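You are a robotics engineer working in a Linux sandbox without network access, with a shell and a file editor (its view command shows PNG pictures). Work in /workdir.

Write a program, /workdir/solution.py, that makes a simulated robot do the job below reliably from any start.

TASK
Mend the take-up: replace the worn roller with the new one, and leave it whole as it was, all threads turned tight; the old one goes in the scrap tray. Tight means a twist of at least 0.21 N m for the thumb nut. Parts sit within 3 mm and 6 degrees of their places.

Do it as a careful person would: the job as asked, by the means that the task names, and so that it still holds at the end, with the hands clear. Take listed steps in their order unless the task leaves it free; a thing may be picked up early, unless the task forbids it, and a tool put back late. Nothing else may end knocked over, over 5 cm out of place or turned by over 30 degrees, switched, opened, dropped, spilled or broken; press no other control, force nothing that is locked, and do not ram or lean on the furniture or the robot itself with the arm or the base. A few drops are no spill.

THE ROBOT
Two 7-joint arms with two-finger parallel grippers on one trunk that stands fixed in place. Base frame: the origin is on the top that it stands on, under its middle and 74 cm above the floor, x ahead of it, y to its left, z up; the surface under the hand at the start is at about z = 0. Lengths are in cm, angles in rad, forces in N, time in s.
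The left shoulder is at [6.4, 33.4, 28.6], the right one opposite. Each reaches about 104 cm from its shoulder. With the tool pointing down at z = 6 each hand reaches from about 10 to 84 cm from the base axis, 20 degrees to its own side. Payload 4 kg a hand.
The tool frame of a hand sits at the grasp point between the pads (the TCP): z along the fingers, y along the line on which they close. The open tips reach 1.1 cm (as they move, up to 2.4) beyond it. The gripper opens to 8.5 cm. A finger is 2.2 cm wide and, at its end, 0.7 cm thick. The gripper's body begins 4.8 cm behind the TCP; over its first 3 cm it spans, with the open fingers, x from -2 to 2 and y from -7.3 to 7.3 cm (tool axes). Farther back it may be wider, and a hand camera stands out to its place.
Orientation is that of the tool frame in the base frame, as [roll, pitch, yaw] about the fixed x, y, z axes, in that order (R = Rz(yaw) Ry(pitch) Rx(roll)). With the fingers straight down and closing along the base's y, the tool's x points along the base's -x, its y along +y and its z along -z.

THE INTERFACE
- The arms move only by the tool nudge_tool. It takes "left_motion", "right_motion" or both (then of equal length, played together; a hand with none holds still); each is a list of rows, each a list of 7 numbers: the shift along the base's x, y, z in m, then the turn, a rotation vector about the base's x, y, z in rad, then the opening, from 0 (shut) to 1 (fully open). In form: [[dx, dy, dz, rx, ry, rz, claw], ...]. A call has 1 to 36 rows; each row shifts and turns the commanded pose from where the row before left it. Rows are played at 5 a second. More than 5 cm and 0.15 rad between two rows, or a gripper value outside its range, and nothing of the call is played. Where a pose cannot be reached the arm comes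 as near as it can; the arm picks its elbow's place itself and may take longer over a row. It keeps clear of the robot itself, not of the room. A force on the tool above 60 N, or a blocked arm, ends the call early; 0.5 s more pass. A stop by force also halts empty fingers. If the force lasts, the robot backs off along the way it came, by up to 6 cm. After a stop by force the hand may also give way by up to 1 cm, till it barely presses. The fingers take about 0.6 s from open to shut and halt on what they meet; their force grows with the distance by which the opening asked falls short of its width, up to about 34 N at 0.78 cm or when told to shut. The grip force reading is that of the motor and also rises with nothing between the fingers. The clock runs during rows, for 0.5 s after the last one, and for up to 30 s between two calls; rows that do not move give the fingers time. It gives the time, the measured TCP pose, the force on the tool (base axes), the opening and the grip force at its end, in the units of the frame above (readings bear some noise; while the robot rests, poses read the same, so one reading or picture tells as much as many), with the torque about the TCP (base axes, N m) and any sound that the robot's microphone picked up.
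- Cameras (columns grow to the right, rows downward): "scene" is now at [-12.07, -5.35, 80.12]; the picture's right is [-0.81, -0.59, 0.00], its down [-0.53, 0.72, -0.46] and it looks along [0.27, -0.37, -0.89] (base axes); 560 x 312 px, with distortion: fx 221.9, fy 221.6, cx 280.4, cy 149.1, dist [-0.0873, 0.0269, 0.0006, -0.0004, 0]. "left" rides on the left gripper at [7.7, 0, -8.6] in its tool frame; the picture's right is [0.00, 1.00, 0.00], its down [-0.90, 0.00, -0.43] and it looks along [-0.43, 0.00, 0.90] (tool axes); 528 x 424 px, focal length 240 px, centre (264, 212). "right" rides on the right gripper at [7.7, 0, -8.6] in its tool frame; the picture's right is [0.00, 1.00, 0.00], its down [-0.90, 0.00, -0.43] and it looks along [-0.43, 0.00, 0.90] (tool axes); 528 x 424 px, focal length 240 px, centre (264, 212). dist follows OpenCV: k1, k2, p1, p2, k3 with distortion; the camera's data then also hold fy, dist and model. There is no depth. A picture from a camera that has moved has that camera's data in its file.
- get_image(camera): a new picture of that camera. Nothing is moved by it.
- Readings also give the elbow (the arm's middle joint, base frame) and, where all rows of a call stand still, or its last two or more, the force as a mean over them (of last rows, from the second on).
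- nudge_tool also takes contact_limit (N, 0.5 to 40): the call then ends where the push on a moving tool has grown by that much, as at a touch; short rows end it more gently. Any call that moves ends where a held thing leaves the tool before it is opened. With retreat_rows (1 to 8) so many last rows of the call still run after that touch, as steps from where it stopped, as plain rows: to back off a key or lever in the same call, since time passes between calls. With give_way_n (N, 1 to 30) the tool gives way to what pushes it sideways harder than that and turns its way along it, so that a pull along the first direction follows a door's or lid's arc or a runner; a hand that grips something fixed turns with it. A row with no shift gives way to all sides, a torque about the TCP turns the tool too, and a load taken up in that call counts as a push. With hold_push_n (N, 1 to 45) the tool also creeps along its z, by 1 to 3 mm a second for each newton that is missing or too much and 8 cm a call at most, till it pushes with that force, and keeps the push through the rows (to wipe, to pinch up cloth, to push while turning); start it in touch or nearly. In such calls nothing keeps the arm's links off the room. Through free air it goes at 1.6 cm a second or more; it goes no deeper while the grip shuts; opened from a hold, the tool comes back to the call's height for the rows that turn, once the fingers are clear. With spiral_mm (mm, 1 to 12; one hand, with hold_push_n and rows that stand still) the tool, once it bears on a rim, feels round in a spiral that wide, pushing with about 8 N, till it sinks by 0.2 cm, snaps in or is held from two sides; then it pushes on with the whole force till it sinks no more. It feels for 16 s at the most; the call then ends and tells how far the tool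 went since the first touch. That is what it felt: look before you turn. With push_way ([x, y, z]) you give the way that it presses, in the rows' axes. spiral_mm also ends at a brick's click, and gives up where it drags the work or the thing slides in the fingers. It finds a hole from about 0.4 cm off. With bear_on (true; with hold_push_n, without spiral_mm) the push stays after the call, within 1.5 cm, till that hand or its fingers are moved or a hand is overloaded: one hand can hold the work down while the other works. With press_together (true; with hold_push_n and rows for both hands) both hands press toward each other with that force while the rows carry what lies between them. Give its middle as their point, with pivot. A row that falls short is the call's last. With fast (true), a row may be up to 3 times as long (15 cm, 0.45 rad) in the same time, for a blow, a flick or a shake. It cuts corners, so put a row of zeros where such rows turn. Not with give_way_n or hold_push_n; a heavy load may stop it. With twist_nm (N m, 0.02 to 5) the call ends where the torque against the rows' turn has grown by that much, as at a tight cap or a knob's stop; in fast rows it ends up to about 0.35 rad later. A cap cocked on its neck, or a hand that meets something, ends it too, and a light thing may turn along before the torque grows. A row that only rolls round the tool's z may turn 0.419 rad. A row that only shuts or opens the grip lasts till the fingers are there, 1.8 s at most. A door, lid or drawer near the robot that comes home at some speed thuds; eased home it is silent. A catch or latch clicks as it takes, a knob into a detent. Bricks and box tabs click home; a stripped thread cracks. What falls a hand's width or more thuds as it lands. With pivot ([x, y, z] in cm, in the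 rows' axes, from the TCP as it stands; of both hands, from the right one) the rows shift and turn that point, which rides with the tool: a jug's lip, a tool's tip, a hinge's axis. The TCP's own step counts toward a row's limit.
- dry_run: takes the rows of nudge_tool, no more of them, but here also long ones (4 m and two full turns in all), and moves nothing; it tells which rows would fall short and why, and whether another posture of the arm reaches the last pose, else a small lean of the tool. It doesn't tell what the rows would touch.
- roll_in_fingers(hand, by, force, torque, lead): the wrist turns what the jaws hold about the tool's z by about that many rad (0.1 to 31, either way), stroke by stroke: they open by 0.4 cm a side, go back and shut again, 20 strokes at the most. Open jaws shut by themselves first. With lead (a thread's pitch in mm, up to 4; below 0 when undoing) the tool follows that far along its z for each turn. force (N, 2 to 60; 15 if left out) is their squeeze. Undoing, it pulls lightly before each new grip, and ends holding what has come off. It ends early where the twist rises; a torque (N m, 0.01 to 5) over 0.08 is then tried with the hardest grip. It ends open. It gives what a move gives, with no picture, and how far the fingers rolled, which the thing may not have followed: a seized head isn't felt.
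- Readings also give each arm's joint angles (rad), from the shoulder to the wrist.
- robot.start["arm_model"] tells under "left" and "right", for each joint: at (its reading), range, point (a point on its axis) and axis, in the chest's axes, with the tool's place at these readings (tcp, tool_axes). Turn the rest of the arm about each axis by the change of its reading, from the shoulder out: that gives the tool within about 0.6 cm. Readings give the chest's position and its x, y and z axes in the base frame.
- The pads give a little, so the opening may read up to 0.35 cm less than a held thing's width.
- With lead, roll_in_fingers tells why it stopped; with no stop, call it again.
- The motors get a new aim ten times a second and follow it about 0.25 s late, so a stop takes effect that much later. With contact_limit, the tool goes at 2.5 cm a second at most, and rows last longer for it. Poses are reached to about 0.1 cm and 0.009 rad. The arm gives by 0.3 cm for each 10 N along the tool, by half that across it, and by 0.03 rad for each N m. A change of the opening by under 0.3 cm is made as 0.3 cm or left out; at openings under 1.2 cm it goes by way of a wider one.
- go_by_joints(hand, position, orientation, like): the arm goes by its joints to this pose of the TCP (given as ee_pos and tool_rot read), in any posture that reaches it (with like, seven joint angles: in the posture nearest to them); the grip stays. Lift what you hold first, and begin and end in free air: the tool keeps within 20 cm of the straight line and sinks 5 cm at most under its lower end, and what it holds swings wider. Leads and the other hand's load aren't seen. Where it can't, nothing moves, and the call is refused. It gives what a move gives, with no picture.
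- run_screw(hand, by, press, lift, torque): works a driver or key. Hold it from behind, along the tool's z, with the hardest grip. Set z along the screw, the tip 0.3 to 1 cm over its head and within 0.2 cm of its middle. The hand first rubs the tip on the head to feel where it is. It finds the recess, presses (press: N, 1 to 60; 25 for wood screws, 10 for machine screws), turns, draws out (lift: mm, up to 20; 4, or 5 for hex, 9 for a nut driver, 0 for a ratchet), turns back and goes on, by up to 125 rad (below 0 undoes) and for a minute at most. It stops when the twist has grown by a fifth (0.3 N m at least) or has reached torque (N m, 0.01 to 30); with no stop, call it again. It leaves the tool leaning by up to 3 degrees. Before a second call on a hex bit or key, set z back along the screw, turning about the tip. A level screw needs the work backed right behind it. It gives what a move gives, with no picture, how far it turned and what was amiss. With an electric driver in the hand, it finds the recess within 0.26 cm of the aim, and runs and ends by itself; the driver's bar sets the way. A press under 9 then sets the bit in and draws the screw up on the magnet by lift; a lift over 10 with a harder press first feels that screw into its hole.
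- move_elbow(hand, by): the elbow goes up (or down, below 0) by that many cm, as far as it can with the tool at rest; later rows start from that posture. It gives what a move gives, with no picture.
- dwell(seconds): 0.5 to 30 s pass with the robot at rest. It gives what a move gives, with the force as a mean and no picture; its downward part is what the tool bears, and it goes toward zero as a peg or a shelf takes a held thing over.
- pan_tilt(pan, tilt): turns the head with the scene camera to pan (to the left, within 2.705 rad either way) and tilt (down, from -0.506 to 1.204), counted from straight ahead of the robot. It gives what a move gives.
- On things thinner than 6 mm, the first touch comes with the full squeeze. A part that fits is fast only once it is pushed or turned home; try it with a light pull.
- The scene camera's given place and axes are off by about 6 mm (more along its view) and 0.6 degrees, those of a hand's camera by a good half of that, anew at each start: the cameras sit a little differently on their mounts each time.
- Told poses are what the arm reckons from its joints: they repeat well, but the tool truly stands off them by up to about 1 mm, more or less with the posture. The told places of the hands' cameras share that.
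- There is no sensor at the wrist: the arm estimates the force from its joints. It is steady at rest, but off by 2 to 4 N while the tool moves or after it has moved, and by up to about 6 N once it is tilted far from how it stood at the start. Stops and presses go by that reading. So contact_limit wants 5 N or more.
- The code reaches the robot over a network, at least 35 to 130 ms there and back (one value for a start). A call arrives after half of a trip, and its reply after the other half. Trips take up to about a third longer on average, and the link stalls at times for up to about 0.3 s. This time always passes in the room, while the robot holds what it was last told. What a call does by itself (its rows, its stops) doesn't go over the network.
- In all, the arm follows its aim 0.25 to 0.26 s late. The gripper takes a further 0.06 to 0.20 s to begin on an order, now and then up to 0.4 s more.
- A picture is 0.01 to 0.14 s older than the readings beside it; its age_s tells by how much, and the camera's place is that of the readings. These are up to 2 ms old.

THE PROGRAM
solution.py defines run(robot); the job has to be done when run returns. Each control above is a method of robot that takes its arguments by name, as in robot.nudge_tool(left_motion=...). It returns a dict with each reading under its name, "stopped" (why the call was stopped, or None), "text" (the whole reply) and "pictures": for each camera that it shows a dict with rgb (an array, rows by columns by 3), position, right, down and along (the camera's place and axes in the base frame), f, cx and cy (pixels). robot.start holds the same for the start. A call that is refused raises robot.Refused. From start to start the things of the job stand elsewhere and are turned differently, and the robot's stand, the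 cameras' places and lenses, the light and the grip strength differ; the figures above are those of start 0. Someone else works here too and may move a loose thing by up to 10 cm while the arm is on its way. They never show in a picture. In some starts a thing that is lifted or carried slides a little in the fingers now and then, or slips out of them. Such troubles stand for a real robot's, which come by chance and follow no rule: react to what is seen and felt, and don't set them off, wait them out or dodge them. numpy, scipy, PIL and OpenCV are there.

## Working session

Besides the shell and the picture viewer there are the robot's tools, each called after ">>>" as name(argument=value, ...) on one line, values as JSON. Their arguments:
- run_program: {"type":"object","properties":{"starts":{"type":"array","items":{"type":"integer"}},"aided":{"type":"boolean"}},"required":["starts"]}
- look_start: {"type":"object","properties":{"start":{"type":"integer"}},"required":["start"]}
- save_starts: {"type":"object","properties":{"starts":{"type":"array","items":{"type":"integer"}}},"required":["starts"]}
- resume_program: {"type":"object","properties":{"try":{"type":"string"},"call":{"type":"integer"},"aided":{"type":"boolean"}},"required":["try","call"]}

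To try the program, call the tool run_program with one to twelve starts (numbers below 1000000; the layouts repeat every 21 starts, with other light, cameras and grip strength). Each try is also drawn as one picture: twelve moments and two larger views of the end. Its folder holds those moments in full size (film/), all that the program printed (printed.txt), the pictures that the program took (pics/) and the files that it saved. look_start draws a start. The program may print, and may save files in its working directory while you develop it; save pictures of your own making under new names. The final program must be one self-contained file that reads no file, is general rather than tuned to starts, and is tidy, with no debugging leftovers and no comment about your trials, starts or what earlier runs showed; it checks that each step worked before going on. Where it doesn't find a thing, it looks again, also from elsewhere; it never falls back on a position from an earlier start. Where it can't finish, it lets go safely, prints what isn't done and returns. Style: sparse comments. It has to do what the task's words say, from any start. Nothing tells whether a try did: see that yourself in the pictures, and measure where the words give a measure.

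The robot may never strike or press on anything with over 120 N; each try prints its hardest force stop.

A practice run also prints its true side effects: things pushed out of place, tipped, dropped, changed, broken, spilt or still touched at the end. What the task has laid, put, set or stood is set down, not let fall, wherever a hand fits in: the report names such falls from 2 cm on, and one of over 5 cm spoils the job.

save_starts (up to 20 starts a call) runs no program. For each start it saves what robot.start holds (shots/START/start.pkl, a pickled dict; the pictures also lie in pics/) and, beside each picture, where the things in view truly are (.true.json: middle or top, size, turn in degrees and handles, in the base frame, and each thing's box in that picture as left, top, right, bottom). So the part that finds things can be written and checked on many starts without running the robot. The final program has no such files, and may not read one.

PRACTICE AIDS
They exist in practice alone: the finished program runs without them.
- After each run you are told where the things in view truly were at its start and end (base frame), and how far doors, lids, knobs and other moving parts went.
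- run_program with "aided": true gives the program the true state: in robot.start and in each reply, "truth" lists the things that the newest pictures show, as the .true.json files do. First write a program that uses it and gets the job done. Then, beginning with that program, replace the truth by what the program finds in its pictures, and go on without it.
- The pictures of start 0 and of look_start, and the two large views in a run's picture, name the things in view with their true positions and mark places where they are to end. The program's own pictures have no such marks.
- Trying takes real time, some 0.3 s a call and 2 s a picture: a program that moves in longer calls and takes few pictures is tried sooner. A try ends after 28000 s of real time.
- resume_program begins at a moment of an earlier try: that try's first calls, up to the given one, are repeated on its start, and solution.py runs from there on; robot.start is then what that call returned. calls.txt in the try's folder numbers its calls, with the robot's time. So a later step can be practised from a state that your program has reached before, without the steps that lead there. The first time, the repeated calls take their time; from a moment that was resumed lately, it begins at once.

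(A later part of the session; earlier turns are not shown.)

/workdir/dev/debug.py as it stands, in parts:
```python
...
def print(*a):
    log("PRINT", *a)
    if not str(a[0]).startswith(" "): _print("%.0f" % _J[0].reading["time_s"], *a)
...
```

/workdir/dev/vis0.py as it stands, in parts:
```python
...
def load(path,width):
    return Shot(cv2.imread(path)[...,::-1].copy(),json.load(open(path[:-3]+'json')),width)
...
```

```bash
cd /workdir; sed -n 160,206p src/b_models.py; echo ......; sed -n 66,100p src/e_cell.py; cat dev/debug.py; cat dev/lg.sh
```

```text
    def __init__(self, name, shape, width, holds, seat, entry, rolls=1, period=np.pi, rim_sides=4):
        super().__init__(name, shape, period, np.vstack([UP, np.insert(ring(1, rim_sides), 2, 0, axis=1), -UP]))
        self.width, (self.grasps, self.grasp_costs), self.seat, self.entry = width, holds, seat, entry
        self.rolls = pose(turn=corners(np.arange(rolls) * 2 * np.pi / rolls, (0,), (0,)))
        counts = np.ceil((shape.high - shape.low) / 2.5).astype(int) + 1
        self.bulk = corners(*[np.linspace(*span) for span in zip(shape.low, shape.high, counts)])
        self.outline = self.bulk[self.bulk[:, 2] == shape.low[2]] * (1, 1, 0)
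        self.flesh = np.vstack([0.2 * s.middle + 0.8 * s.corners[::1 + len(s.corners) // 20] for s in shape.solids if s.colour])
        self.looseness = 0.8 / np.sqrt((shape.high ** 2).sum() - shape.high ** 2)
        self.booked, self.slot = None, seat

    @property
    def topples(self):
        """By how many quarter turns it is from upright."""
        return round(1 - self.where[2, 2])

    @property
    def proud(self):
        """How far it stands above its seat."""
        return self.T[2, 3] - self.seat[2, 3]

    def lying(self, topples):
        return [rest for rest in self.attitudes if round(1 - rest[2, 2]) == topples]

    def upright(self, T):
        return max(T @ self.rolls, key=lambda same: same[2, 2])


def roller(name, colour, height):
    pitches = (0, -8, 8, -16, 16, -25, 25, -35, 35, -45, 45)
    holds = grasps((0, 180), (0, -12, 12, -24, 24), pitches, (1.3, 1.7), (0, -3.3, 3.3))
    return Part(name, roller_shape(colour), 3.75, holds, flat(0, 0, height), POST_TOP + 2.1, rolls=4)


def bridge_bar():
    holds = grasps((0, 180), (0,), (0, -12, 12, -24, 24, -36, 36), (2.0, 2.3, 2.6), (0, -3, 3, -6, 6))
    return Part("bridge bar", bar_shape(), 3.0, holds, flat(0, 0, POST_TOP + 0.6), STUD_TOP + 0.6, rolls=2)


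def thumb_nut(name, end):
    pitches = [s * p for p in (0, 20, 35, 45, 55, 90, 125, 135, 145, 180) for s in (-1, 1)][1:-1]
    holds = grasps(np.arange(16) * 22.5, (0,), pitches, (1.4, 1.8, 2.2, 2.6), height=0.35)
    seat = flat(end * STUD_X, 0, POST_TOP + 2.3)
    nut = Part(name, nut_shape(), 3.15, holds, seat, STUD_TOP + 1.1, period=np.pi / 4, rim_sides=16)
    nut.slot, nut.spins = raised(seat, THREAD), pose(turn=corners((0,), (0,), np.arange(6) * nut.period / 6))
    return nut
......

    def screens(self, thing):
        inside = [part for part in self.parts if part.holder is thing]
        return self.placed(thing, *inside)

    # ---- pictures

    def develop(self, picture, arm):
        hands = [(gripper_shape(round(a.width, 1)), a.tool) if a is arm else (a.body(), np.eye(4)) for a in self.arms]
        return Shot(picture, self.fixtures + hands, arm.camera_fix if arm else np.eye(4))

    def shoot(self, arm=None):
        self.call("dwell", seconds=0.5)
        camera = arm.side if arm else "scene"
        return self.develop(self.robot.get_image(camera=camera)["pictures"][camera], arm)

    def glance(self, point):
        """A picture from the head, turned toward a point."""
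        x, y, z = np.r_[point[:2], 0] - self.robot.start["pictures"]["scene"]["position"]
        self.call("pan_tilt", pan=float(np.clip(np.arctan2(y, x), -2.7, 2.7)),
                  tilt=float(min(np.arctan2(-z, np.hypot(x, y)), 1.2)))
        return self.shoot()

    def views(self, arm, point, distance):
        """Clear tool poses, one for each heading, that show a point well above the fingers."""
        yaws = np.arange(0, 2 * np.pi, np.pi / 8)
        options = [(yaw, pitch, ahead) for pitch in (0, -0.25, 0.25, -0.5) for ahead in (0.15, -0.1, 0.4) for yaw in yaws]
        T = np.array([tool_pose(point, yaw, pitch) @ pose((ahead * distance - 4, 0, -distance))
                      for yaw, pitch, ahead in options])
        obstacles = self.obstacles(arm, at_rest=True)
        good = (arm.posture(T)[2] > 1) & (arm.clearance(T, obstacles, FULL_OPENING) > 2.5)
        best = {}
        for (yaw, *_), tool in zip(itertools.compress(options, good), T[good]):
            eye = carry(tool, np.array([7.7, 0, -8.6]))
            if all(shape.depth(carry(inv(at), eye), carry(inv(at), point[None])).min() > 0.8 for shape, at in obstacles):


# ---- practice logging
import time as _time
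_LOG = open("log.txt", "w")
_TL = open("truth.jsonl", "w")
_J = [None]
_TRUTH = [[]]
_print = print
def log(*a):
    _LOG.write("%6.1f " % _J[0].reading["time_s"] + " ".join(str(x) for x in a) + "\n"); _LOG.flush()
def print(*a):
    log("PRINT", *a)
    if not str(a[0]).startswith(" "): _print("%.0f" % _J[0].reading["time_s"], *a)
def _r(v, n=2): return np.round(v, n).tolist()
def _err(t):
    key = {"take-up": "take-up frame", "leaflet": "take-up leaflet"}.get(t.name, "thumb nut" if "nut" in t.name else t.name)
    W = t.where
    c = [o for o in _TRUTH[0] if o["name"] == key and "centre" in o]
    if not c: return "at %s" % _r(W[:3, 3])
    o = min(c, key=lambda o: np.linalg.norm(np.array(o["centre"])[:2] - W[:2, 3]))
    d = W[:3, 3] - o["centre"]
    if not isinstance(t, Part): d[2] = W[2, 3]
    return "at %s err %s yaw %.1f tilt %.1f/%s" % (_r(W[:3, 3], 1), _r(d), np.degrees(wrap(heading(W) - np.radians(o["yaw"]), t.period)), np.degrees(np.arccos(min(1, W[2, 2]))), o.get("tilt"))
def _wrap(cls, name, after=None, before=None):
    f = getattr(cls, name)
    def g(self, *a, **k):
        if before: before(self, *a, **k)
        r = f(self, *a, **k)
        if after: after(self, r, *a, **k)
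        return r
    setattr(cls, name, g)
_L = [0]
class _Spy:
    def __init__(s, r): s._r = r; s.start = _STATE['start'] if _STATE else r.start; s.Refused = r.Refused; _TRUTH[0] = r.start.get("truth", []); s.n = 0
    def __getattr__(s, k):
        f = getattr(s._r, k)
        def g(**a):
            r = f(**a); s.n += 1
            if k == "get_image": _TRUTH[0] = r.get("truth", []); log("pic", s.n, a["camera"]); _TL.write(__import__("json").dumps(dict(t=r.get("time_s"), truth=_TRUTH[0], widths=[x.width for x in _J[0].arms])) + "\n"); _TL.flush()
            elif k == "dry_run":
                if "every row is in reach" not in r["text"]: log("dry", r["text"][22:140].replace("\n", " "))
            else:
                extra = [l for l in r["text"].split("\n") if not l.startswith(("left", "right", "chest", "head", "time_s", "stopped", "stops so"))]
                if r["stopped"] or extra or "out of reach" in r["text"]: log("call", s.n, (r["stopped"] or "")[:95], extra)
            return r
        return g
_init = Job.__init__
def _new_init(self, robot):
    _J[0] = self; _init(self, _Spy(robot))
Job.__init__ = _new_init
_wrap(Cell, "fit_loose", lambda s, r, *a, **k: _L.__setitem__(0, max(_L[0], r[0])))
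_wrap(Cell, "match", lambda s, r, *a, **k: _L.__setitem__(0, r[0]))
_wrap(Cell, "spot", before=lambda s, *a: _L.__setitem__(0, 0))
_wrap(Cell, "track", lambda s, r, t, shot, *a: log(" track", t.name, r, "L%.2f" % _L[0], _err(t), "rel %s" % _r(np.r_[t.T[:3, 3], rotvec(t.T) * (t.holder is s.frame)]) if t.holder else ""))
_wrap(Cell, "spot", lambda s, r, t, *a: log(" spot", t.name, r, "L%.2f" % _L[0], _err(t) if r else "", "ASKEW" if r and t.askew else "", t.holder.name if r and t.holder else ""))
_wrap(Cell, "traces", lambda s, r, t, shot, *a: log(" traces", ["%.2f %s %.1f" % (l, _r(T[:3, 3], 0), T[2, 2]) for l, T in r[:3]]))
_wrap(Cell, "hunt", lambda s, r, t, shot: log(" HUNT", t.name, _err(t), "ASKEW" if t.askew else "", t.holder.name if t.holder else ""))
_wrap(Cell, "calibrate", lambda s, r, arm, t: log("calibrated", r, arm.side, _r(arm.camera_fix[:3, 3]), _r(np.degrees(rotvec(arm.camera_fix))), _err(t)))
_wrap(Job, "plan_push", lambda s, r, p: log("PUSH call", s.robot.n, p.name, r[0].side, "tilt", _r(np.degrees(np.arccos(min(1, -r[1][2, 2]))), 0), _r(r[1][:3, 3], 1), _r(r[2], 1)))
_wrap(Job, "plan", lambda s, r, p, g: r[0] and log("PLAN call", s.robot.n, p.name, r[0].side, "tilt", _r(np.degrees(np.arccos(min(1, -(p.where @ r[1])[2, 2]))), 0), "to", _r(r[2].where[0][:3, 3], 1), r[2].base and r[2].base.name, p.topples or ""))
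_wrap(Cell, "match", lambda s, r, t, shot: log(" yaw", "L%.2f" % r[0], round(np.degrees(wrap(heading(r[1]) - heading(s.frame.T), np.pi / 4))), "z", _r(r[1][2, 3]), [(o["yaw"], o["centre"][2]) for o in _TRUTH[0] if o["name"] == "thumb nut" and np.linalg.norm(o["centre"] - r[1][:3, 3]) < 3]) if __import__("sys")._getframe(2).f_code.co_name == "stands_fast" else None)
_wrap(Job, "turn_nut", lambda s, r, n, st, **k: log(" twist", _r(s.worker.read("wrist_torque")[2], 3), _r(s.worker.read("gripper_force"), 0), _r(np.degrees(r), 0), _r(n.proud)) if n.proud < 0.03 or abs(r - st) > 0.01 else None)
_wrap(Job, "lower", lambda s, r, arm, tool, p: log(" lower", r, _r(arm.tool[:3, 3] - tool[:3, 3]), _r(arm.read("contact_force"), 1)))
_wrap(Job, "lift", lambda s, r, arm, p: log(" lift", r, arm.width, arm.read("gripper_force")))
_wrap(Job, "take_nut", lambda s, r, *a: log("NUT call", s.robot.n, "stroke", _r(np.degrees(r), 0)))
_wrap(Arm, "go", lambda s, r, goal, then=(): log(" go", s.side, r, _r(goal[:3, 3], 0), "off %.2f" % gap(s.tool, goal), "elbow", _r(s.read("elbow"), 0)) if not r or gap(s.tool, goal) > 0.3 else None)
import pickle as _pickle
def _dump(j, name, step=None):
    idx = lambda o: None if o is None else (j.things + j.arms).index(o)
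    d = dict(n=j.robot.n, step=step, reading={k: v for k, v in j.reading.items() if k not in ("pictures", "truth")},
             start={k: ({c: {"position": p["position"]} for c, p in v.items()} if k == "pictures" else v) for k, v in j.robot.start.items() if k != "truth"},
             things=[{k: (idx(v) if k == "holder" else v) for k, v in vars(t).items() if k in ("T", "holder", "booked")} for t in j.things],
             arms=[dict(claw=a.claw, load=idx(a.load), camera_fix=a.camera_fix, rest=a.rest) for a in j.arms], worker=idx(j.worker), votes=np.float16(j.bench_votes))
    _pickle.dump(d, open(name, "wb"))
def _restore(j, d):
    obj = lambda i: None if i is None else (j.things + j.arms)[i]
    for t, v in zip(j.things, d["things"]): vars(t).update({k: x for k, x in v.items() if k != "grasp_costs"}); t.holder = obj(v["holder"])
    if j.leaflet.T is not None: j.wall = j.wall_behind(j.leaflet)
    for a, v in zip(j.arms, d["arms"]): vars(a).update(v); a.load = obj(v["load"])
    j.worker, j.bench_votes, j.reading = obj(d["worker"]), np.float32(d["votes"]), d["reading"]
_STATE = None
_steps = Job.steps
def _new_steps(self):
    if _STATE: _restore(self, _STATE); self.robot.n = _STATE["n"]
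    for k, (name, f) in enumerate(_steps(self)):
        def g(k=k, name=name, f=f):
            log("STEP", k, name, "call", self.robot.n); _dump(self, "state%d.pkl" % k, k); f()
        if not _STATE or k >= _STATE["step"]: yield name, g
Job.steps = _new_steps
_tinit = Trouble.__init__
def _new_tinit(self, *a):
    _tinit(self, *a); _dump(_J[0], "trouble%d.pkl" % _J[0].robot.n); log("TROUBLE call", _J[0].robot.n, *a)
Trouble.__init__ = _new_tinit
#!/bin/bash
# lg.sh NNN START [t0 t1]: short view of a run's log
f=/workdir/runs/$1_start$2/log.txt
awk -v t=${3:-0} -v u=${4:-1e9} '$1>=t && $1<=u' $f | grep -v " pic " | sed 's/stopped in row \([0-9]*\) ([a-z]* hand): the force on the tool changed.*/touch \1/; s/ tilt 0.0\/0//; s/thumb nut/nut/; s/, / /g; s/ True//; s/; the commanded pose is now[a-z ]*//; s/ -\?0.0 -\?0.0 -\?0.0\]$/]/' | uniq -f 1 | cut -c1-190
```

```bash
cd /workdir; head -c 5000 runs/035_start56/log.txt; echo; echo -----; dev/lg.sh 035 45 520 570 | cut -c1-260 | head -70
```

```text
   0.0 STEP 0 find the things call 0
   0.0  spot leaflet True L0.99 at [31.8, -6.2, -0.0] err [-0.08, 0.07, -0.0] yaw 0.3 tilt 0.0/0  
   0.0  spot take-up True L0.84 at [11.8, -16.5, -0.0] err [0.21, -0.43, -0.0] yaw -0.6 tilt 0.0/0  
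   0.0  spot scrap tray True L0.86 at [46.8, -38.9, -0.0] err [-0.41, 0.12, -0.0] yaw 0.2 tilt 0.0/0  
   0.0  spot new roller True L0.82 at [35.1, -47.3, 2.1] err [-0.17, 0.03, 0.01] yaw 0.2 tilt 0.0/0  
   0.0 STEP 1 take a close look at them call 0
   0.0 dry short: row 4 (row 4: joint 1 at its end (1 is at the shoulder); short by 4.8 cm and 0.454 rad; another posture of the 
   0.0 dry short: row 4 (row 4: joint 1 at its end (1 is at the shoulder); short by 4.8 cm and 0.454 rad; another posture of the 
   0.0 dry short: row 4 (row 4: joint 1 at its end (1 is at the shoulder); short by 4.8 cm and 0.454 rad; another posture of the 
   0.0 dry short: row 4 (row 4: joint 1 at its end (1 is at the shoulder); short by 4.8 cm and 0.454 rad; another posture of the 
   0.0 dry short: row 4 (row 4: joint 1 at its end (1 is at the shoulder); short by 4.8 cm and 0.454 rad; another posture of the 
   0.0 dry short: row 4 (row 4: joint 1 at its end (1 is at the shoulder); short by 4.8 cm and 0.454 rad; another posture of the 
   0.0  go right False [54.0, -59.0, 38.0] off 26.47 elbow [24.0, -11.0, 60.0]
   0.0 TROUBLE call 6 the right arm cannot get out of the way
   0.0 PRINT Trying again: the right arm cannot get out of the way.
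   0.0 dry short: row 4 (row 4: joint 1 at its end (1 is at the shoulder); short by 4.8 cm and 0.454 rad; another posture of the 
   0.0 dry short: row 4 (row 4: joint 1 at its end (1 is at the shoulder); short by 4.8 cm and 0.454 rad; another posture of the 
   0.0 dry short: row 4 (row 4: joint 1 at its end (1 is at the shoulder); short by 4.8 cm and 0.454 rad; another posture of the 
   0.0 dry short: row 4 (row 4: joint 1 at its end (1 is at the shoulder); short by 4.8 cm and 0.454 rad; another posture of the 
   0.0 dry short: row 4 (row 4: joint 1 at its end (1 is at the shoulder); short by 4.8 cm and 0.454 rad; another posture of the 
   0.0 dry short: row 4 (row 4: joint 1 at its end (1 is at the shoulder); short by 4.8 cm and 0.454 rad; another posture of the 
   0.0  go right False [54.0, -59.0, 38.0] off 26.47 elbow [24.0, -11.0, 60.0]
   0.0 TROUBLE call 12 the right arm cannot get out of the way
   0.0 PRINT Trying again: the right arm cannot get out of the way.
   0.0 dry short: row 4 (row 4: joint 1 at its end (1 is at the shoulder); short by 4.8 cm and 0.454 rad; another posture of the 
   0.0 dry short: row 4 (row 4: joint 1 at its end (1 is at the shoulder); short by 4.8 cm and 0.454 rad; another posture of the 
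   0.0 dry short: row 4 (row 4: joint 1 at its end (1 is at the shoulder); short by 4.8 cm and 0.454 rad; another posture of the 
   0.0 dry short: row 4 (row 4: joint 1 at its end (1 is at the shoulder); short by 4.8 cm and 0.454 rad; another posture of the 
   0.0 dry short: row 4 (row 4: joint 1 at its end (1 is at the shoulder); short by 4.8 cm and 0.454 rad; another posture of the 
   0.0 dry short: row 4 (row 4: joint 1 at its end (1 is at the shoulder); short by 4.8 cm and 0.454 rad; another posture of the 
   0.0  go right False [54.0, -59.0, 38.0] off 26.47 elbow [24.0, -11.0, 60.0]
   0.0 TROUBLE call 18 the right arm cannot get out of the way
   0.0 PRINT Trying again: the right arm cannot get out of the way.
   0.0 dry short: row 4 (row 4: joint 1 at its end (1 is at the shoulder); short by 4.8 cm and 0.454 rad; another posture of the 
   0.0 dry short: row 4 (row 4: joint 1 at its end (1 is at the shoulder); short by 4.8 cm and 0.454 rad; another posture of the 
   0.0 dry short: row 4 (row 4: joint 1 at its end (1 is at the shoulder); short by 4.8 cm and 0.454 rad; another posture of the 
   0.0 dry short: row 4 (row 4: joint 1 at its end (1 is at the shoulder); short by 4.8 cm and 0.454 rad; another posture of the 
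   0.0 dry short: row 4 (row 4: joint 1 at its end (1 is at the shoulder); short by 4.8 cm and 0.454 rad; another posture of the 
   0.0 dry short: row 4 (row 4: joint 1 at its end (1 is at the shoulder); short by 4.8 cm and 0.454 rad; another posture of the 
   0.0  go right False [54.0, -59.0, 38.0] off 26.47 elbow [24.0, -11.0, 60.0]
   0.0 TROUBLE call 24 the right arm cannot get out of the way
   0.0 PRINT Trying again: the right arm cannot get out of the way.
   0.0 dry short: row 4 (row 4: joint 1 at its end (1 is at the shoulder); short by 4.8 cm and 0.454 rad; another posture of the 
   0.0 dry short: row 4 (row 4: joint 1 at its end (1 is at the shoulder); short by 4.8 cm and 0.454 rad; another posture of the 
   0.0 dry short: row 4 (row 4: joint 1 at its end (1 is at the shoulder); short by 4.8 cm and 0.454 rad; another posture of the 
   0.0 dry short: row 4 (row 4: joint 1 at its end (1 is at the shoulder); short by 4.8 cm and 0.454 rad; another posture of the 
   0.0 dry short: row 4 (row 4: 
-----
 525.6  track new roller L0.92 at [25.0 -54.7 2.1] err [0.02 -0.02 0.01] yaw 0.1 
 529.5  track new roller L0.93 at [25.0 -54.7 2.1] err [0.0 0.01 0.01] yaw 0.2 
 536.6  lift 3.74 38.0
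 547.5  track new roller L0.87 at [20.1 6.0 4.4] err [0.12 -0.05 -0.03] yaw 0.2 tilt 4.2/5 rel [0.02 0.11 1.59]
 548.9 call 262 touch 10
 551.6  lower [-0.03 0.05 -0.09] [1.6 -0.5 -1.4]
 555.5  track new roller L0.95 at [19.9 6.1 2.1] err [0.03 -0.01 0.01] yaw -0.2 
 555.5 PLAN call 266 new roller left tilt 0.0 to [12.6 -17.0 3.7] take-up 
 555.5 dry short: row 6 (row 6: joint 1 at its end (1 is at the shoulder); short by 9.4 cm and 0.175 rad; another posture of the 
 555.5  go right False [46.0 -67.0 38.0] off 81.73 elbow [-2.0 -6.0 60.0]
 555.5 TROUBLE call 272 the right arm cannot get out of the way
 555.5 PRINT Trying again: the right arm cannot get out of the way.
 557.5  track new roller L0.95 at [19.9 6.1 2.1] err [0.03 -0.01 0.01] yaw -0.2 
 557.5 PLAN call 274 new roller left tilt 0.0 to [12.6 -17.0 3.7] take-up 
 557.5 dry short: row 6 (row 6: joint 1 at its end (1 is at the shoulder); short by 9.2 cm and 0.175 rad; another posture of the 
 557.5  go right False [46.0 -67.0 38.0] off 81.73 elbow [-2.0 -6.0 60.0]
 557.5 TROUBLE call 280 the right arm cannot get out of the way
 557.5 PRINT Trying again: the right arm cannot get out of the way.
 559.5  track new roller L0.95 at [19.9 6.1 2.1] err [0.03 -0.01 0.01] yaw -0.2 
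 559.5 PLAN call 282 new roller left tilt 0.0 to [12.6 -17.0 3.7] take-up 
 559.5 dry short: row 6 (row 6: joint 1 at its end (1 is at the shoulder); short by 9.2 cm and 0.175 rad; another posture of the 
 559.5  go right False [46.0 -67.0 38.0] off 81.73 elbow [-2.0 -6.0 60.0]
 559.5 TROUBLE call 288 the right arm cannot get out of the way
 559.5 PRINT Trying again: the right arm cannot get out of the way.
 561.4  track new roller L0.94 at [19.9 6.1 2.1] err [0.03 -0.01 0.01] yaw -0.2 
 561.4 PLAN call 290 new roller left tilt 0.0 to [12.6 -17.0 3.7] take-up 
 561.4 dry short: row 6 (row 6: joint 1 at its end (1 is at the shoulder); short by 9.2 cm and 0.175 rad; another posture of the 
 561.4  go right False [46.0 -67.0 38.0] off 81.73 elbow [-2.0 -6.0 60.0]
 561.4 TROUBLE call 296 the right arm cannot get out of the way
 561.4 PRINT Trying again: the right arm cannot get out of the way.
 563.4  track new roller L0.94 at [19.9 6.1 2.1] err [0.03 -0.01 0.01] yaw -0.2 
 563.4 PLAN call 298 new roller left tilt 0.0 to [12.6 -17.0 3.7] take-up 
 563.4 dry short: row 6 (row 6: joint 1 at its end (1 is at the shoulder); short by 9.2 cm and 0.175 rad; another posture of the 
 563.4  go right False [46.0 -67.0 38.0] off 81.73 elbow [-2.0 -6.0 60.0]
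 563.4 TROUBLE call 304 the right arm cannot get out of the way
 563.4 PRINT Trying again: the right arm cannot get out of the way.
 565.3  track new roller L0.95 at [19.9 6.1 2.1] err [0.03 -0.01 0.01] yaw -0.2 
 565.3 PLAN call 306 new roller left tilt 0.0 to [12.6 -17.0 3.7] take-up 
 565.3 dry short: row 6 (row 6: joint 1 at its end (1 is at the shoulder); short by 9.2 cm and 0.175 rad; another posture of the 
 565.3  go right False [46.0 -67.0 38.0] off 81.73 elbow [-2.0 -6.0 60.0]
 565.3 TROUBLE call 312 the right arm cannot get out of the way
 565.3 PRINT Trying again: the right arm cannot get out of the way.
 567.2  track new roller L0.94 at [19.9 6.1 2.1] err [0.03 -0.01 0.01] yaw -0.2 
 567.2 PLAN call 314 new roller left tilt 0.0 to [12.6 -17.0 3.7] take-up 
 567.2 dry short: row 6 (row 6: joint 1 at its end (1 is at the shoulder); short by 9.2 cm and 0.175 rad; another posture of the 
 567.2  go right False [46.0 -67.0 38.0] off 81.73 elbow [-2.0 -6.0 60.0]
 567.2 TROUBLE call 320 the right arm cannot get out of the way
 567.2 PRINT Trying again: the right arm cannot get out of the way.
 569.3  track new roller L0.95 at [19.9 6.1 2.1] err [0.03 -0.01 0.01] yaw -0.2 
 569.3 PLAN call 322 new roller left tilt 0.0 to [12.6 -17.0 3.7] take-up 
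 569.3 dry short: row 6 (row 6: joint 1 at its end (1 is at the shoulder); short by 9.2 cm and 0.175 rad; another posture of the 
 569.3  go right False [46.0 -67.0 38.0] off 81.73 elbow [-2.0 -6.0 60.0]
 569.3 TROUBLE call 328 the right arm cannot get out of the way
 569.3 PRINT Trying again: the right arm cannot get out of the way.
```

```bash
cd /workdir; export OMP_NUM_THREADS=1; cat dev/offline.py | head -60; python - <<'E'
import pickle, numpy as np
for f in ["runs/035_start56/trouble6.pkl","runs/035_start45/trouble272.pkl"]:
    d=pickle.load(open(f,'rb'))
    r=d['reading']
    for k in r:
        if k.startswith(("right","left","chest")): print(k,r[k])
    m=d['start']['arm_model']['right']
    print({k:np.round(v,2).tolist() for k,v in m.items()})
    print([a['rest'].round(2).tolist() for a in d['arms']])
    print({k:v for k,v in d['start'].items() if 'joint' in k})
E
```

```text
import json,pickle,glob,os,sys,time
for f in('a_geometry','b_models','c_vision'):
    if os.path.exists(f'/workdir/src/{f}.py'): exec(compile(open(f'/workdir/src/{f}.py').read(),f,'exec'))
MOUNT=np.eye(4); MOUNT[:3,:3]=Rotation.from_matrix(np.array([[0,1,0],[-0.9026,0,-0.4305],[-0.4305,0,0.9026]]).T).as_matrix(); MOUNT[:3,3]=[7.7,0,-8.6]
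def picture(path):
    d=json.load(open(path[:-3]+'json')); d['rgb']=cv2.imread(path)[...,::-1].copy(); return d
def campose(d):
    T=np.eye(4); T[:3,:3]=Rotation.from_matrix(np.array([d['right'],d['down'],d['along']]).T).as_matrix(); T[:3,3]=d['position']; return T
def truth(st):
    out={}
    for c in('scene','left','right'):
        for o in json.load(open(f'/workdir/shots/{st}/pics/000_{c}.true.json'))['things']:
            if 'centre' in o: out[o['name']]=flat(*o['centre'][:2],o['centre'][2] if o['name'] in('new roller','bridge bar') else 0,np.radians(o['yaw']))
    out.setdefault('scrap tray',flat(25.8,-31,0,-np.pi/2) if st in(8,19) else flat(47.2,-39,0,-np.pi/4))
    return out
exec(compile(open('/workdir/src/d_arm.py').read(),'d_arm','exec'))
class Fake: pass
def fake_cell(st):
    c=Fake(); c.robot=Fake(); c.robot.start=c.reading=pickle.load(open(f'/workdir/shots/{st}/start.pkl','rb'))
    c.arms={k:Arm(c,k) for k in('left','right')}; return c
MAST=mast_shape(); I4=np.eye(4)
def start_shots(st):
    c=fake_cell(st); out={}
    for cam,p in c.reading['pictures'].items():
        scr=[(MAST,I4)]+[(a.column,I4) for a in c.arms.values()]+[(gripper_shape(8.5),a.tool) if k==cam else (a.body(),I4) for k,a in c.arms.items()]
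        out[cam]=Shot(p,scr,I4); out[cam].rgb=p['rgb']
    return out
def hand_shot(path,width,fix=I4):
    p=picture(path); tool=campose(p)@inv(MOUNT); s=Shot(p,[(gripper_shape(round(width,1)),tool),(MAST,I4)],fix); s.tool=tool; s.rgb=p['rgb']; return s
def overlay(shot,items,sc=2,screens=()):
    im=cv2.resize((np.clip(shot.tone**2-0.02,0,1)*255).astype(np.uint8)[...,::-1].copy(),None,fx=sc,fy=sc,interpolation=cv2.INTER_CUBIC)
    for k,(sh,T) in enumerate(items):
        _,uv,n=shot.edges(sh,T,items[:k]+items[k+1:]+list(screens))
        for q in uv: cv2.circle(im,tuple(np.round(((q+0.5)*sc-0.5)*16).astype(int)),12,[(0,0,255),(255,0,0),(255,0,255),(0,255,255),(255,255,0),(0,255,0)][k%6],-1,cv2.LINE_AA,4)
    return im
def whole_shape():
    return joined([(frame_shape(),I4),(roller_shape('brown'),flat(0,0,3.7)),(roller_shape('shiny'),flat(0,0,7.9)),(bar_shape(),flat(0,0,10.7))]+[(nut_shape(),flat(s*7.5,0,12.4)) for s in(-1,1)])
for f in('e_cell','f_job'): exec(compile(open(f'/workdir/src/{f}.py').read(),f,'exec'))
def true_job(st):
    r=Fake(); r.start=pickle.load(open(f'/workdir/shots/{st}/start.pkl','rb')); j=Job(r); t=truth(st)
    j.leaflet.T,j.frame.T,j.tray.T,j.new.T=[t[k] for k in('take-up leaflet','take-up frame','scrap tray','new roller')]
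    j.wall=j.wall_behind(j.leaflet)
    for a in j.arms: a.rest=j.resting_pose(a)
    j.worker=max(j.arms,key=lambda arm:np.linalg.norm((arm.shoulder-j.frame.T[:3,3])[:2])); return j
def load_job(path):
    src=open('/workdir/dev/debug.py').read(); a=src.index('def _restore'); exec(src[a:src.index('_STATE = None')],globals())
    d=pickle.load(open(path,'rb')); r=Fake(); r.start=d['start']; j=Job(r); _restore(j,d); return j
left_ee_pos [54.18, -4.18, 29.02]
left_tool_rot [-3.141, 0.0, -3.141]
left_contact_force [0.0, 0.0, 0.0]
left_wrist_torque [0.0, 0.0, 0.0]
left_gripper_width 8.53
left_gripper_force 0.0
left_joint angles [0.637, 0.777, -0.051, 0.752, 0.037, 1.613, 2.47]
left_elbow [30.0, 15.91, 58.59]
right_ee_pos [37.78, -39.06, 31.31]
right_tool_rot [3.141, 0.0, 3.142]
right_contact_force [0.0, 0.0, 0.0]
right_wrist_torque [0.0, 0.0, 0.0]
right_gripper_width 8.53
right_gripper_force 0.0
right_joint angles [-2.286, -0.726, -1.192, 1.766, -0.668, 1.667, -2.012]
right_elbow [23.9, -10.99, 59.61]
chest position [-0.01, -0.01, 28.58]
chest axes [[1.0, 0.0002, 0.0], [-0.0002, 1.0, 0.0], [0.0, 0.0, 1.0]]Traceback (most recent call last):
  File "<stdin>", line 8, in <module>
    return _wrapfunc(a, 'round', decimals=decimals, out=out)
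    return _wrapit(obj, method, *args, **kwds)
    result = getattr(arr, method)(*args, **kwds)
numpy._core._exceptions._UFuncOutputCastingError: Cannot cast ufunc 'multiply' output from dtype('float64') to dtype('bool') with casting rule 'same_kind'
```

```bash
cd /workdir; grep -h "^ *[0-9.]* dry" runs/03[2-5]_start*/log.txt | sed 's/^ *[0-9.]* dry //; s/row [0-9]*//g; s/short by.*//' | sort | uniq -c | sort -rn | head -20; for d in runs/03[2-5]_start*; do n=$(grep -c " dry " $d/log.txt); [ $n -gt 0 ] && echo $d $n; done
```

```text
    134 short:  (: joint 1 at its end (1 is at the shoulder); 
      6 hort: , 5, 6 (: the arm would meet the other arm; 
runs/033_start38 2
runs/033_start39 6
runs/035_start45 66
runs/035_start56 66
```

```bash
cd /workdir; export OMP_NUM_THREADS=1; python - <<'E'
import pickle, numpy as np
for f in ["runs/035_start56/trouble6.pkl","runs/035_start45/trouble272.pkl"]:
    d=pickle.load(open(f,'rb'))
    r=d['reading']
    for k in r:
        if k.startswith(("right_j","right_e","right_t")): print(k,r[k])
    m=d['start']['arm_model']['right']
    print({k:v for k,v in m.items() if k in('at','range','axis')})
    print([a['rest'].round(2).tolist() for a in d['arms']])
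    print({k:v for k,v in d['start'].items() if 'joint' in k})
import glob
for st in range(21):
    s=pickle.load(open(f'shots/{st}/start.pkl','rb'))
    print(st, s['left_joint angles'], s['right_joint angles'], s['right_ee_pos'], s['right_elbow'])
for f in sorted(glob.glob('runs/03[2-5]_start*/state0.pkl')):
    s=pickle.load(open(f,'rb'))['start']
    print(f[5:17], s['left_joint angles'][:3], s['right_joint angles'][:3])
E
dev/lg.sh 035 54 535 580 | cut -c1-220 | head -50
```

```text
right_ee_pos [37.78, -39.06, 31.31]
right_tool_rot [3.141, 0.0, 3.142]
right_joint angles [-2.286, -0.726, -1.192, 1.766, -0.668, 1.667, -2.012]
right_elbow [23.9, -10.99, 59.61]
{'at': [-2.28621, -0.72641, -1.19206, 1.76627, -0.66829, 1.66644, -2.01202], 'range': [[-3.05433, 3.05433], [-2.19911, 2.19911], [-3.05433, 3.05433], [0.03491, 2.53073], [-3.05433, 3.05433], [-2.04204, 2.04204], [-3.05433, 3.05433]], 'axis': [[0.0, 0.0, 1.0], [0.7548, -0.656, 0.0], [-0.4357, -0.5013, -0.7476], [0.7347, 0.2818, -0.6171], [-0.4255, 0.8999, -0.0957], [0.904, 0.4274, -0.0003], [0.0002, 0.0003, 1.0]]}
[[[0.87, -0.5, 0.0, 46.18], [-0.5, -0.87, 0.0, -4.18], [0.0, 0.0, -1.0, 38.0], [0.0, 0.0, 0.0, 1.0]], [[0.87, -0.5, 0.0, 53.78], [-0.5, -0.87, 0.0, -59.06], [0.0, 0.0, -1.0, 38.0], [0.0, 0.0, 0.0, 1.0]]]
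{'left_joint angles': [0.637, 0.777, -0.051, 0.752, 0.037, 1.613, 2.47], 'right_joint angles': [-2.286, -0.726, -1.192, 1.766, -0.668, 1.667, -2.012]}
right_ee_pos [20.44, 5.8, 11.57]
right_tool_rot [-3.072, 0.007, 1.042]
right_joint angles [-1.356, -0.719, -2.094, 1.88, -0.806, 1.045, 0.668]
right_elbow [-1.51, -5.81, 59.9]
{'at': [0.01344, 0.09931, 0.48799, 1.70082, -0.04712, 1.3535, -2.65849], 'range': [[-3.05433, 3.05433], [-2.19911, 2.19911], [-3.05433, 3.05433], [0.03491, 2.53073], [-3.05433, 3.05433], [-2.04204, 2.04204], [-3.05433, 3.05433]], 'axis': [[0.0, 0.0, 1.0], [-0.0134, 0.9999, 0.0], [-0.0992, -0.0013, -0.9951], [0.4546, 0.8895, -0.0465], [-0.8648, 0.4533, 0.2159], [0.4641, 0.8858, -0.0005], [0.0006, 0.0002, 1.0]]}
[[[0.87, -0.5, 0.0, 45.7], [-0.5, -0.87, 0.0, -4.33], [0.0, 0.0, -1.0, 38.0], [0.0, 0.0, 0.0, 1.0]], [[0.87, -0.5, 0.0, 45.96], [-0.5, -0.87, 0.0, -67.21], [0.0, 0.0, -1.0, 38.0], [0.0, 0.0, 0.0, 1.0]]]
{'left_joint angles': [0.686, 0.866, -0.098, 0.579, 0.075, 1.698, 2.402], 'right_joint angles': [0.014, 0.099, 0.489, 1.702, -0.047, 1.354, -2.658]}
0 [0.737, 0.539, 0.061, 0.88, -0.031, 1.723, 2.454] [0.452, 0.222, 1.079, 1.503, -0.194, 1.531, -2.517] [41.11, -47.43, 37.24] [15.19, -29.49, 69.5]
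1 [0.693, 0.813, 0.077, 0.579, -0.058, 1.752, 2.492] [0.44, 0.22, 1.073, 1.422, -0.194, 1.611, -2.527] [41.27, -47.23, 39.71] [15.21, -29.61, 69.51]
2 [0.73, 0.548, 0.052, 0.805, -0.028, 1.789, 2.45] [0.506, 0.265, 1.112, 1.382, -0.237, 1.637, -2.569] [43.27, -44.68, 40.05] [16.6, -28.2, 69.02]
3 [0.689, 0.871, -0.099, 0.569, 0.077, 1.703, 2.398] [-0.173, 0.241, 0.506, 1.497, -0.117, 1.433, -2.457] [40.67, -54.48, 34.04] [16.1, -35.39, 69.4]
4 [0.674, 0.841, -0.084, 0.627, 0.061, 1.674, 2.419] [-0.506, 0.421, 0.379, 1.213, -0.152, 1.534, -2.283] [41.95, -65.3, 34.73] [20.89, -41.9, 66.91]
5 [0.752, 0.611, -0.03, 0.789, 0.017, 1.742, 2.365] [0.14, 0.269, 0.829, 1.401, -0.199, 1.555, -2.466] [42.67, -51.22, 37.49] [17.59, -32.1, 69.01]
6 [0.731, 0.583, -0.003, 0.75, 0.002, 1.808, 2.409] [-0.33, 0.293, 0.48, 1.353, -0.134, 1.527, -2.342] [40.02, -59.63, 36.36] [17.6, -37.58, 68.8]
7 [0.726, 0.569, 0.037, 0.717, -0.021, 1.854, 2.44] [0.101, 0.421, 0.843, 1.358, -0.311, 1.496, -2.423] [47.62, -52.18, 33.36] [23.59, -32.02, 66.81]
8 [-0.082, 0.152, -0.461, 1.607, 0.068, 1.4, 2.756] [0.162, 0.131, -0.506, 1.524, 0.063, 1.503, 2.473] [35.37, -12.78, 37.32] [11.21, -32.79, 70.31]
9 [0.738, 0.592, 0.026, 0.677, -0.016, 1.871, 2.421] [0.463, 0.202, 1.03, 1.609, -0.175, 1.429, -2.559] [40.79, -46.31, 34.21] [14.39, -29.7, 69.7]
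10 [0.698, 0.524, -0.007, 0.977, 0.003, 1.639, 2.438] [0.318, 0.257, 0.929, 1.48, -0.202, 1.506, -2.531] [42.94, -47.64, 36.04] [16.89, -30.29, 69.18]
11 [0.684, 0.862, -0.096, 0.583, 0.073, 1.696, 2.402] [-0.353, 0.061, 0.29, 1.471, -0.017, 1.613, -2.499] [33.92, -52.74, 40.86] [8.38, -34.49, 70.6]
12 [0.927, 0.353, 0.18, 1.325, -0.063, 1.471, 2.389] [-0.044, 0.204, 0.602, 1.44, -0.113, 1.534, -2.501] [40.4, -52.27, 37.51] [14.79, -33.99, 69.7]
13 [0.707, 0.817, 0.072, 0.672, -0.052, 1.653, 2.48] [-0.353, 0.403, 0.473, 1.367, -0.182, 1.414, -2.323] [43.18, -61.62, 31.23] [21.5, -39.31, 67.22]
14 [0.71, 0.564, -0.03, 0.813, 0.016, 1.763, 2.41] [-0.511, -0.019, 0.021, 1.634, 0.0, 1.529, -2.609] [32.47, -48.41, 38.32] [5.1, -33.1, 70.7]
15 [0.618, 0.733, -0.002, 0.726, 0.002, 1.682, 2.52] [-0.119, 0.045, 0.389, 1.553, -0.019, 1.545, -2.632] [35.92, -48.53, 38.83] [8.11, -33.82, 70.59]
16 [0.555, 0.737, -0.164, 0.84, 0.108, 1.571, 2.466] [0.684, 0.154, 1.197, 1.456, -0.143, 1.628, -2.641] [39.95, -43.8, 40.87] [12.09, -29.3, 70.09]
17 [0.723, 0.572, -0.03, 0.86, 0.016, 1.707, 2.396] [-0.482, 0.019, 0.087, 1.616, -0.002, 1.506, -2.573] [33.32, -50.21, 37.7] [6.48, -33.91, 70.71]
18 [0.691, 0.52, -0.003, 0.904, 0.002, 1.714, 2.447] [-0.044, 0.044, 0.356, 1.611, -0.014, 1.491, -2.742] [37.13, -45.25, 37.12] [7.99, -33.7, 70.59]
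19 [-0.056, 0.066, 0.436, 1.681, -0.028, 1.401, -2.644] [0.894, 0.41, 0.066, 1.304, -0.026, 1.429, 2.311] [37.48, 3.11, 31.68] [17.01, -20.21, 67.2]
20 [0.62, 0.738, -0.002, 0.695, 0.0, 1.71, 2.522] [0.068, 0.136, 0.628, 1.618, -0.08, 1.414, -2.573] [38.63, -49.4, 34.29] [12.1, -33.2, 70.19]
032_start23/ [0.572, 0.796, -0.262] [-0.068, 0.159, 0.595]
032_start24/ [0.791, 0.646, -0.031] [0.07, 0.077, 0.468]
032_start25/ [0.733, 0.59, -0.037] [0.044, 0.159, 0.611]
032_start26/ [0.785, 0.651, -0.021] [0.827, 0.382, 1.587]
032_start27/ [0.845, 0.365, 0.049] [-0.524, -0.03, -0.019]
032_start28/ [0.735, 0.586, 0.03] [-0.014, 0.096, 0.59]
032_start30/ [0.654, 0.794, 0.0] [-0.435, 0.328, 0.386]
032_start31/ [0.757, 0.564, 0.051] [-0.014, 0.094, 0.586]
032_start32/ [0.723, 0.588, -0.04] [0.021, 0.112, 0.606]
032_start33/ [0.737, 0.592, 0.028] [0.367, 0.178, 0.923]
032_start34/ [0.557, 0.759, -0.208] [-0.173, 0.332, 0.59]
032_start35/ [0.527, 0.738, -0.23] [0.002, 0.099, 0.595]
033_start21/ [0.595, 0.799, -0.208] [-0.466, 0.236, 0.283]
033_start22/ [0.581, 0.759, -0.15] [0.134, 0.159, 0.656]
033_start29/ [0.421, -0.007, -0.084] [0.583, 0.168, -0.084]
033_start36/ [0.805, 0.646, 0.049] [0.0, 0.061, 0.464]
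033_start37/ [0.782, 0.646, -0.023] [0.099, 0.204, 0.792]
033_start38/ [0.719, 0.581, -0.04] [-0.164, 0.08, 0.442]
033_start39/ [0.569, 0.754, -0.169] [-0.449, 0.382, 0.347]
033_start40/ [-0.117, 0.07, 0.368] [0.824, 0.354, 0.021]
033_start41/ [0.724, 0.627, -0.08] [0.058, 0.056, 0.407]
033_start44/ [0.737, 0.609, -0.059] [0.433, 0.222, 1.079]
035_start44/ [0.737, 0.609, -0.059] [0.433, 0.222, 1.079]
035_start45/ [0.686, 0.866, -0.098] [0.014, 0.099, 0.489]
035_start46/ [0.712, 0.618, -0.091] [0.073, 0.131, 0.628]
035_start47/ [0.775, 0.602, 0.035] [-0.335, 0.065, 0.293]
035_start48/ [0.817, 0.675, 0.108] [0.916, 0.384, 1.649]
035_start49/ [0.63, 0.84, -0.204] [-0.302, 0.054, 0.281]
035_start51/ [0.698, 0.552, -0.014] [0.18, 0.124, 0.681]
035_start52/ [0.696, 0.532, -0.012] [0.6, 0.183, 1.147]
035_start53/ [0.644, 0.789, -0.03] [-0.103, 0.162, 0.48]
035_start54/ [0.75, 0.667, -0.091] [-0.012, 0.094, 0.588]
035_start55/ [0.689, 0.873, -0.099] [-0.208, 0.199, 0.487]
035_start56/ [0.637, 0.777, -0.051] [-2.286, -0.726, -1.192]
 537.0  lower [0.02 -0.06 -0.11] [0.9 2.2 -2.6]
 541.1  track new roller L0.92 at [28.0 -42.0 2.1] err [-0.08 0.06 0.01] yaw 0.3 
 541.1 PLAN call 252 new roller left tilt 12.0 to [14.1 -17.8 3.7] take-up 
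 545.9  go left False [28.0 -40.0 12.0] off 45.00 elbow [17.0 13.0 64.0]
 545.9 TROUBLE call 255 the left arm cannot get at the new roller
 545.9 PRINT Trying again: the left arm cannot get at the new roller.
 546.9  track new roller L0.92 at [28.2 -42.0 2.1] err [0.05 0.08 0.01] yaw 1.6 
 546.9 PLAN call 257 new roller left tilt 12.0 to [14.1 -17.8 3.7] take-up 
 548.2  go left False [28.0 -40.0 12.0] off 44.96 elbow [17.0 13.0 64.0]
 548.2 TROUBLE call 258 the left arm cannot get at the new roller
 548.2 PRINT Trying again: the left arm cannot get at the new roller.
 549.3  track new roller L0.93 at [28.2 -42.0 2.1] err [0.06 0.09 0.01] yaw 1.7 
 549.3 PLAN call 260 new roller left tilt 12.0 to [14.1 -17.8 3.7] take-up 
 552.3  go left False [28.0 -40.0 12.0] off 44.96 elbow [17.0 13.0 64.0]
 552.3 TROUBLE call 261 the left arm cannot get at the new roller
 552.3 PRINT Trying again: the left arm cannot get at the new roller.
 553.4  track new roller L0.93 at [28.2 -42.0 2.1] err [0.05 0.07 0.01] yaw 1.6 
 553.4 PLAN call 263 new roller left tilt 12.0 to [14.1 -17.8 3.7] take-up 
 556.7  go left False [28.0 -40.0 12.0] off 44.97 elbow [17.0 13.0 64.0]
 556.7 TROUBLE call 264 the left arm cannot get at the new roller
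 556.7 PRINT Trying again: the left arm cannot get at the new roller.
 557.8  track new roller L0.93 at [28.2 -42.0 2.1] err [0.05 0.1 0.01] yaw 1.8 
 557.8 PLAN call 266 new roller left tilt 12.0 to [14.1 -17.8 3.7] take-up 
 561.2  go left False [28.0 -40.0 12.0] off 44.95 elbow [17.0 13.0 64.0]
 561.2 TROUBLE call 267 the left arm cannot get at the new roller
 561.2 PRINT Trying again: the left arm cannot get at the new roller.
 562.2  track new roller L0.93 at [28.2 -42.0 2.1] err [0.06 0.08 0.01] yaw 1.7 
 562.2 PLAN call 269 new roller left tilt 12.0 to [14.1 -17.8 3.7] take-up 
 565.5  go left False [28.0 -40.0 12.0] off 44.96 elbow [17.0 13.0 64.0]
 565.5 TROUBLE call 270 the left arm cannot get at the new roller
 565.5 PRINT Trying again: the left arm cannot get at the new roller.
 566.6  track new roller L0.93 at [28.2 -42.0 2.1] err [0.06 0.07 0.01] yaw 1.7 
 566.6 PLAN call 272 new roller right tilt 8.0 to [22.0 12.0 2.1] None 
 574.1  track new roller L0.91 at [28.0 -42.1 2.1] err [-0.07 0.04 0.01] yaw 0.4 
 578.3  track new roller L0.91 at [28.0 -42.0 2.1] err [-0.07 0.05 0.01] yaw 0.3 
```

```bash
cd /workdir; ls runs/035_start56 runs/035_start56/film | head -60; ls runs/*.png 2>/dev/null | tail -3
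```

```text
runs/035_start56:
calls.txt
film
film.png
log.txt
pics
printed.txt
solution.py
state0.pkl
state1.pkl
trouble12.pkl
trouble18.pkl
trouble24.pkl
trouble30.pkl
trouble36.pkl
trouble42.pkl
trouble48.pkl
trouble54.pkl
trouble6.pkl
trouble60.pkl
truth.jsonl

runs/035_start56/film:
00_0s.png
01_0s.png
02_29s.png
03_29s.png
04_29s.png
05_34s.png
06_34s.png
07_40s.png
08_40s.png
09_40s.png
10_41s.png
11_41s.png
```

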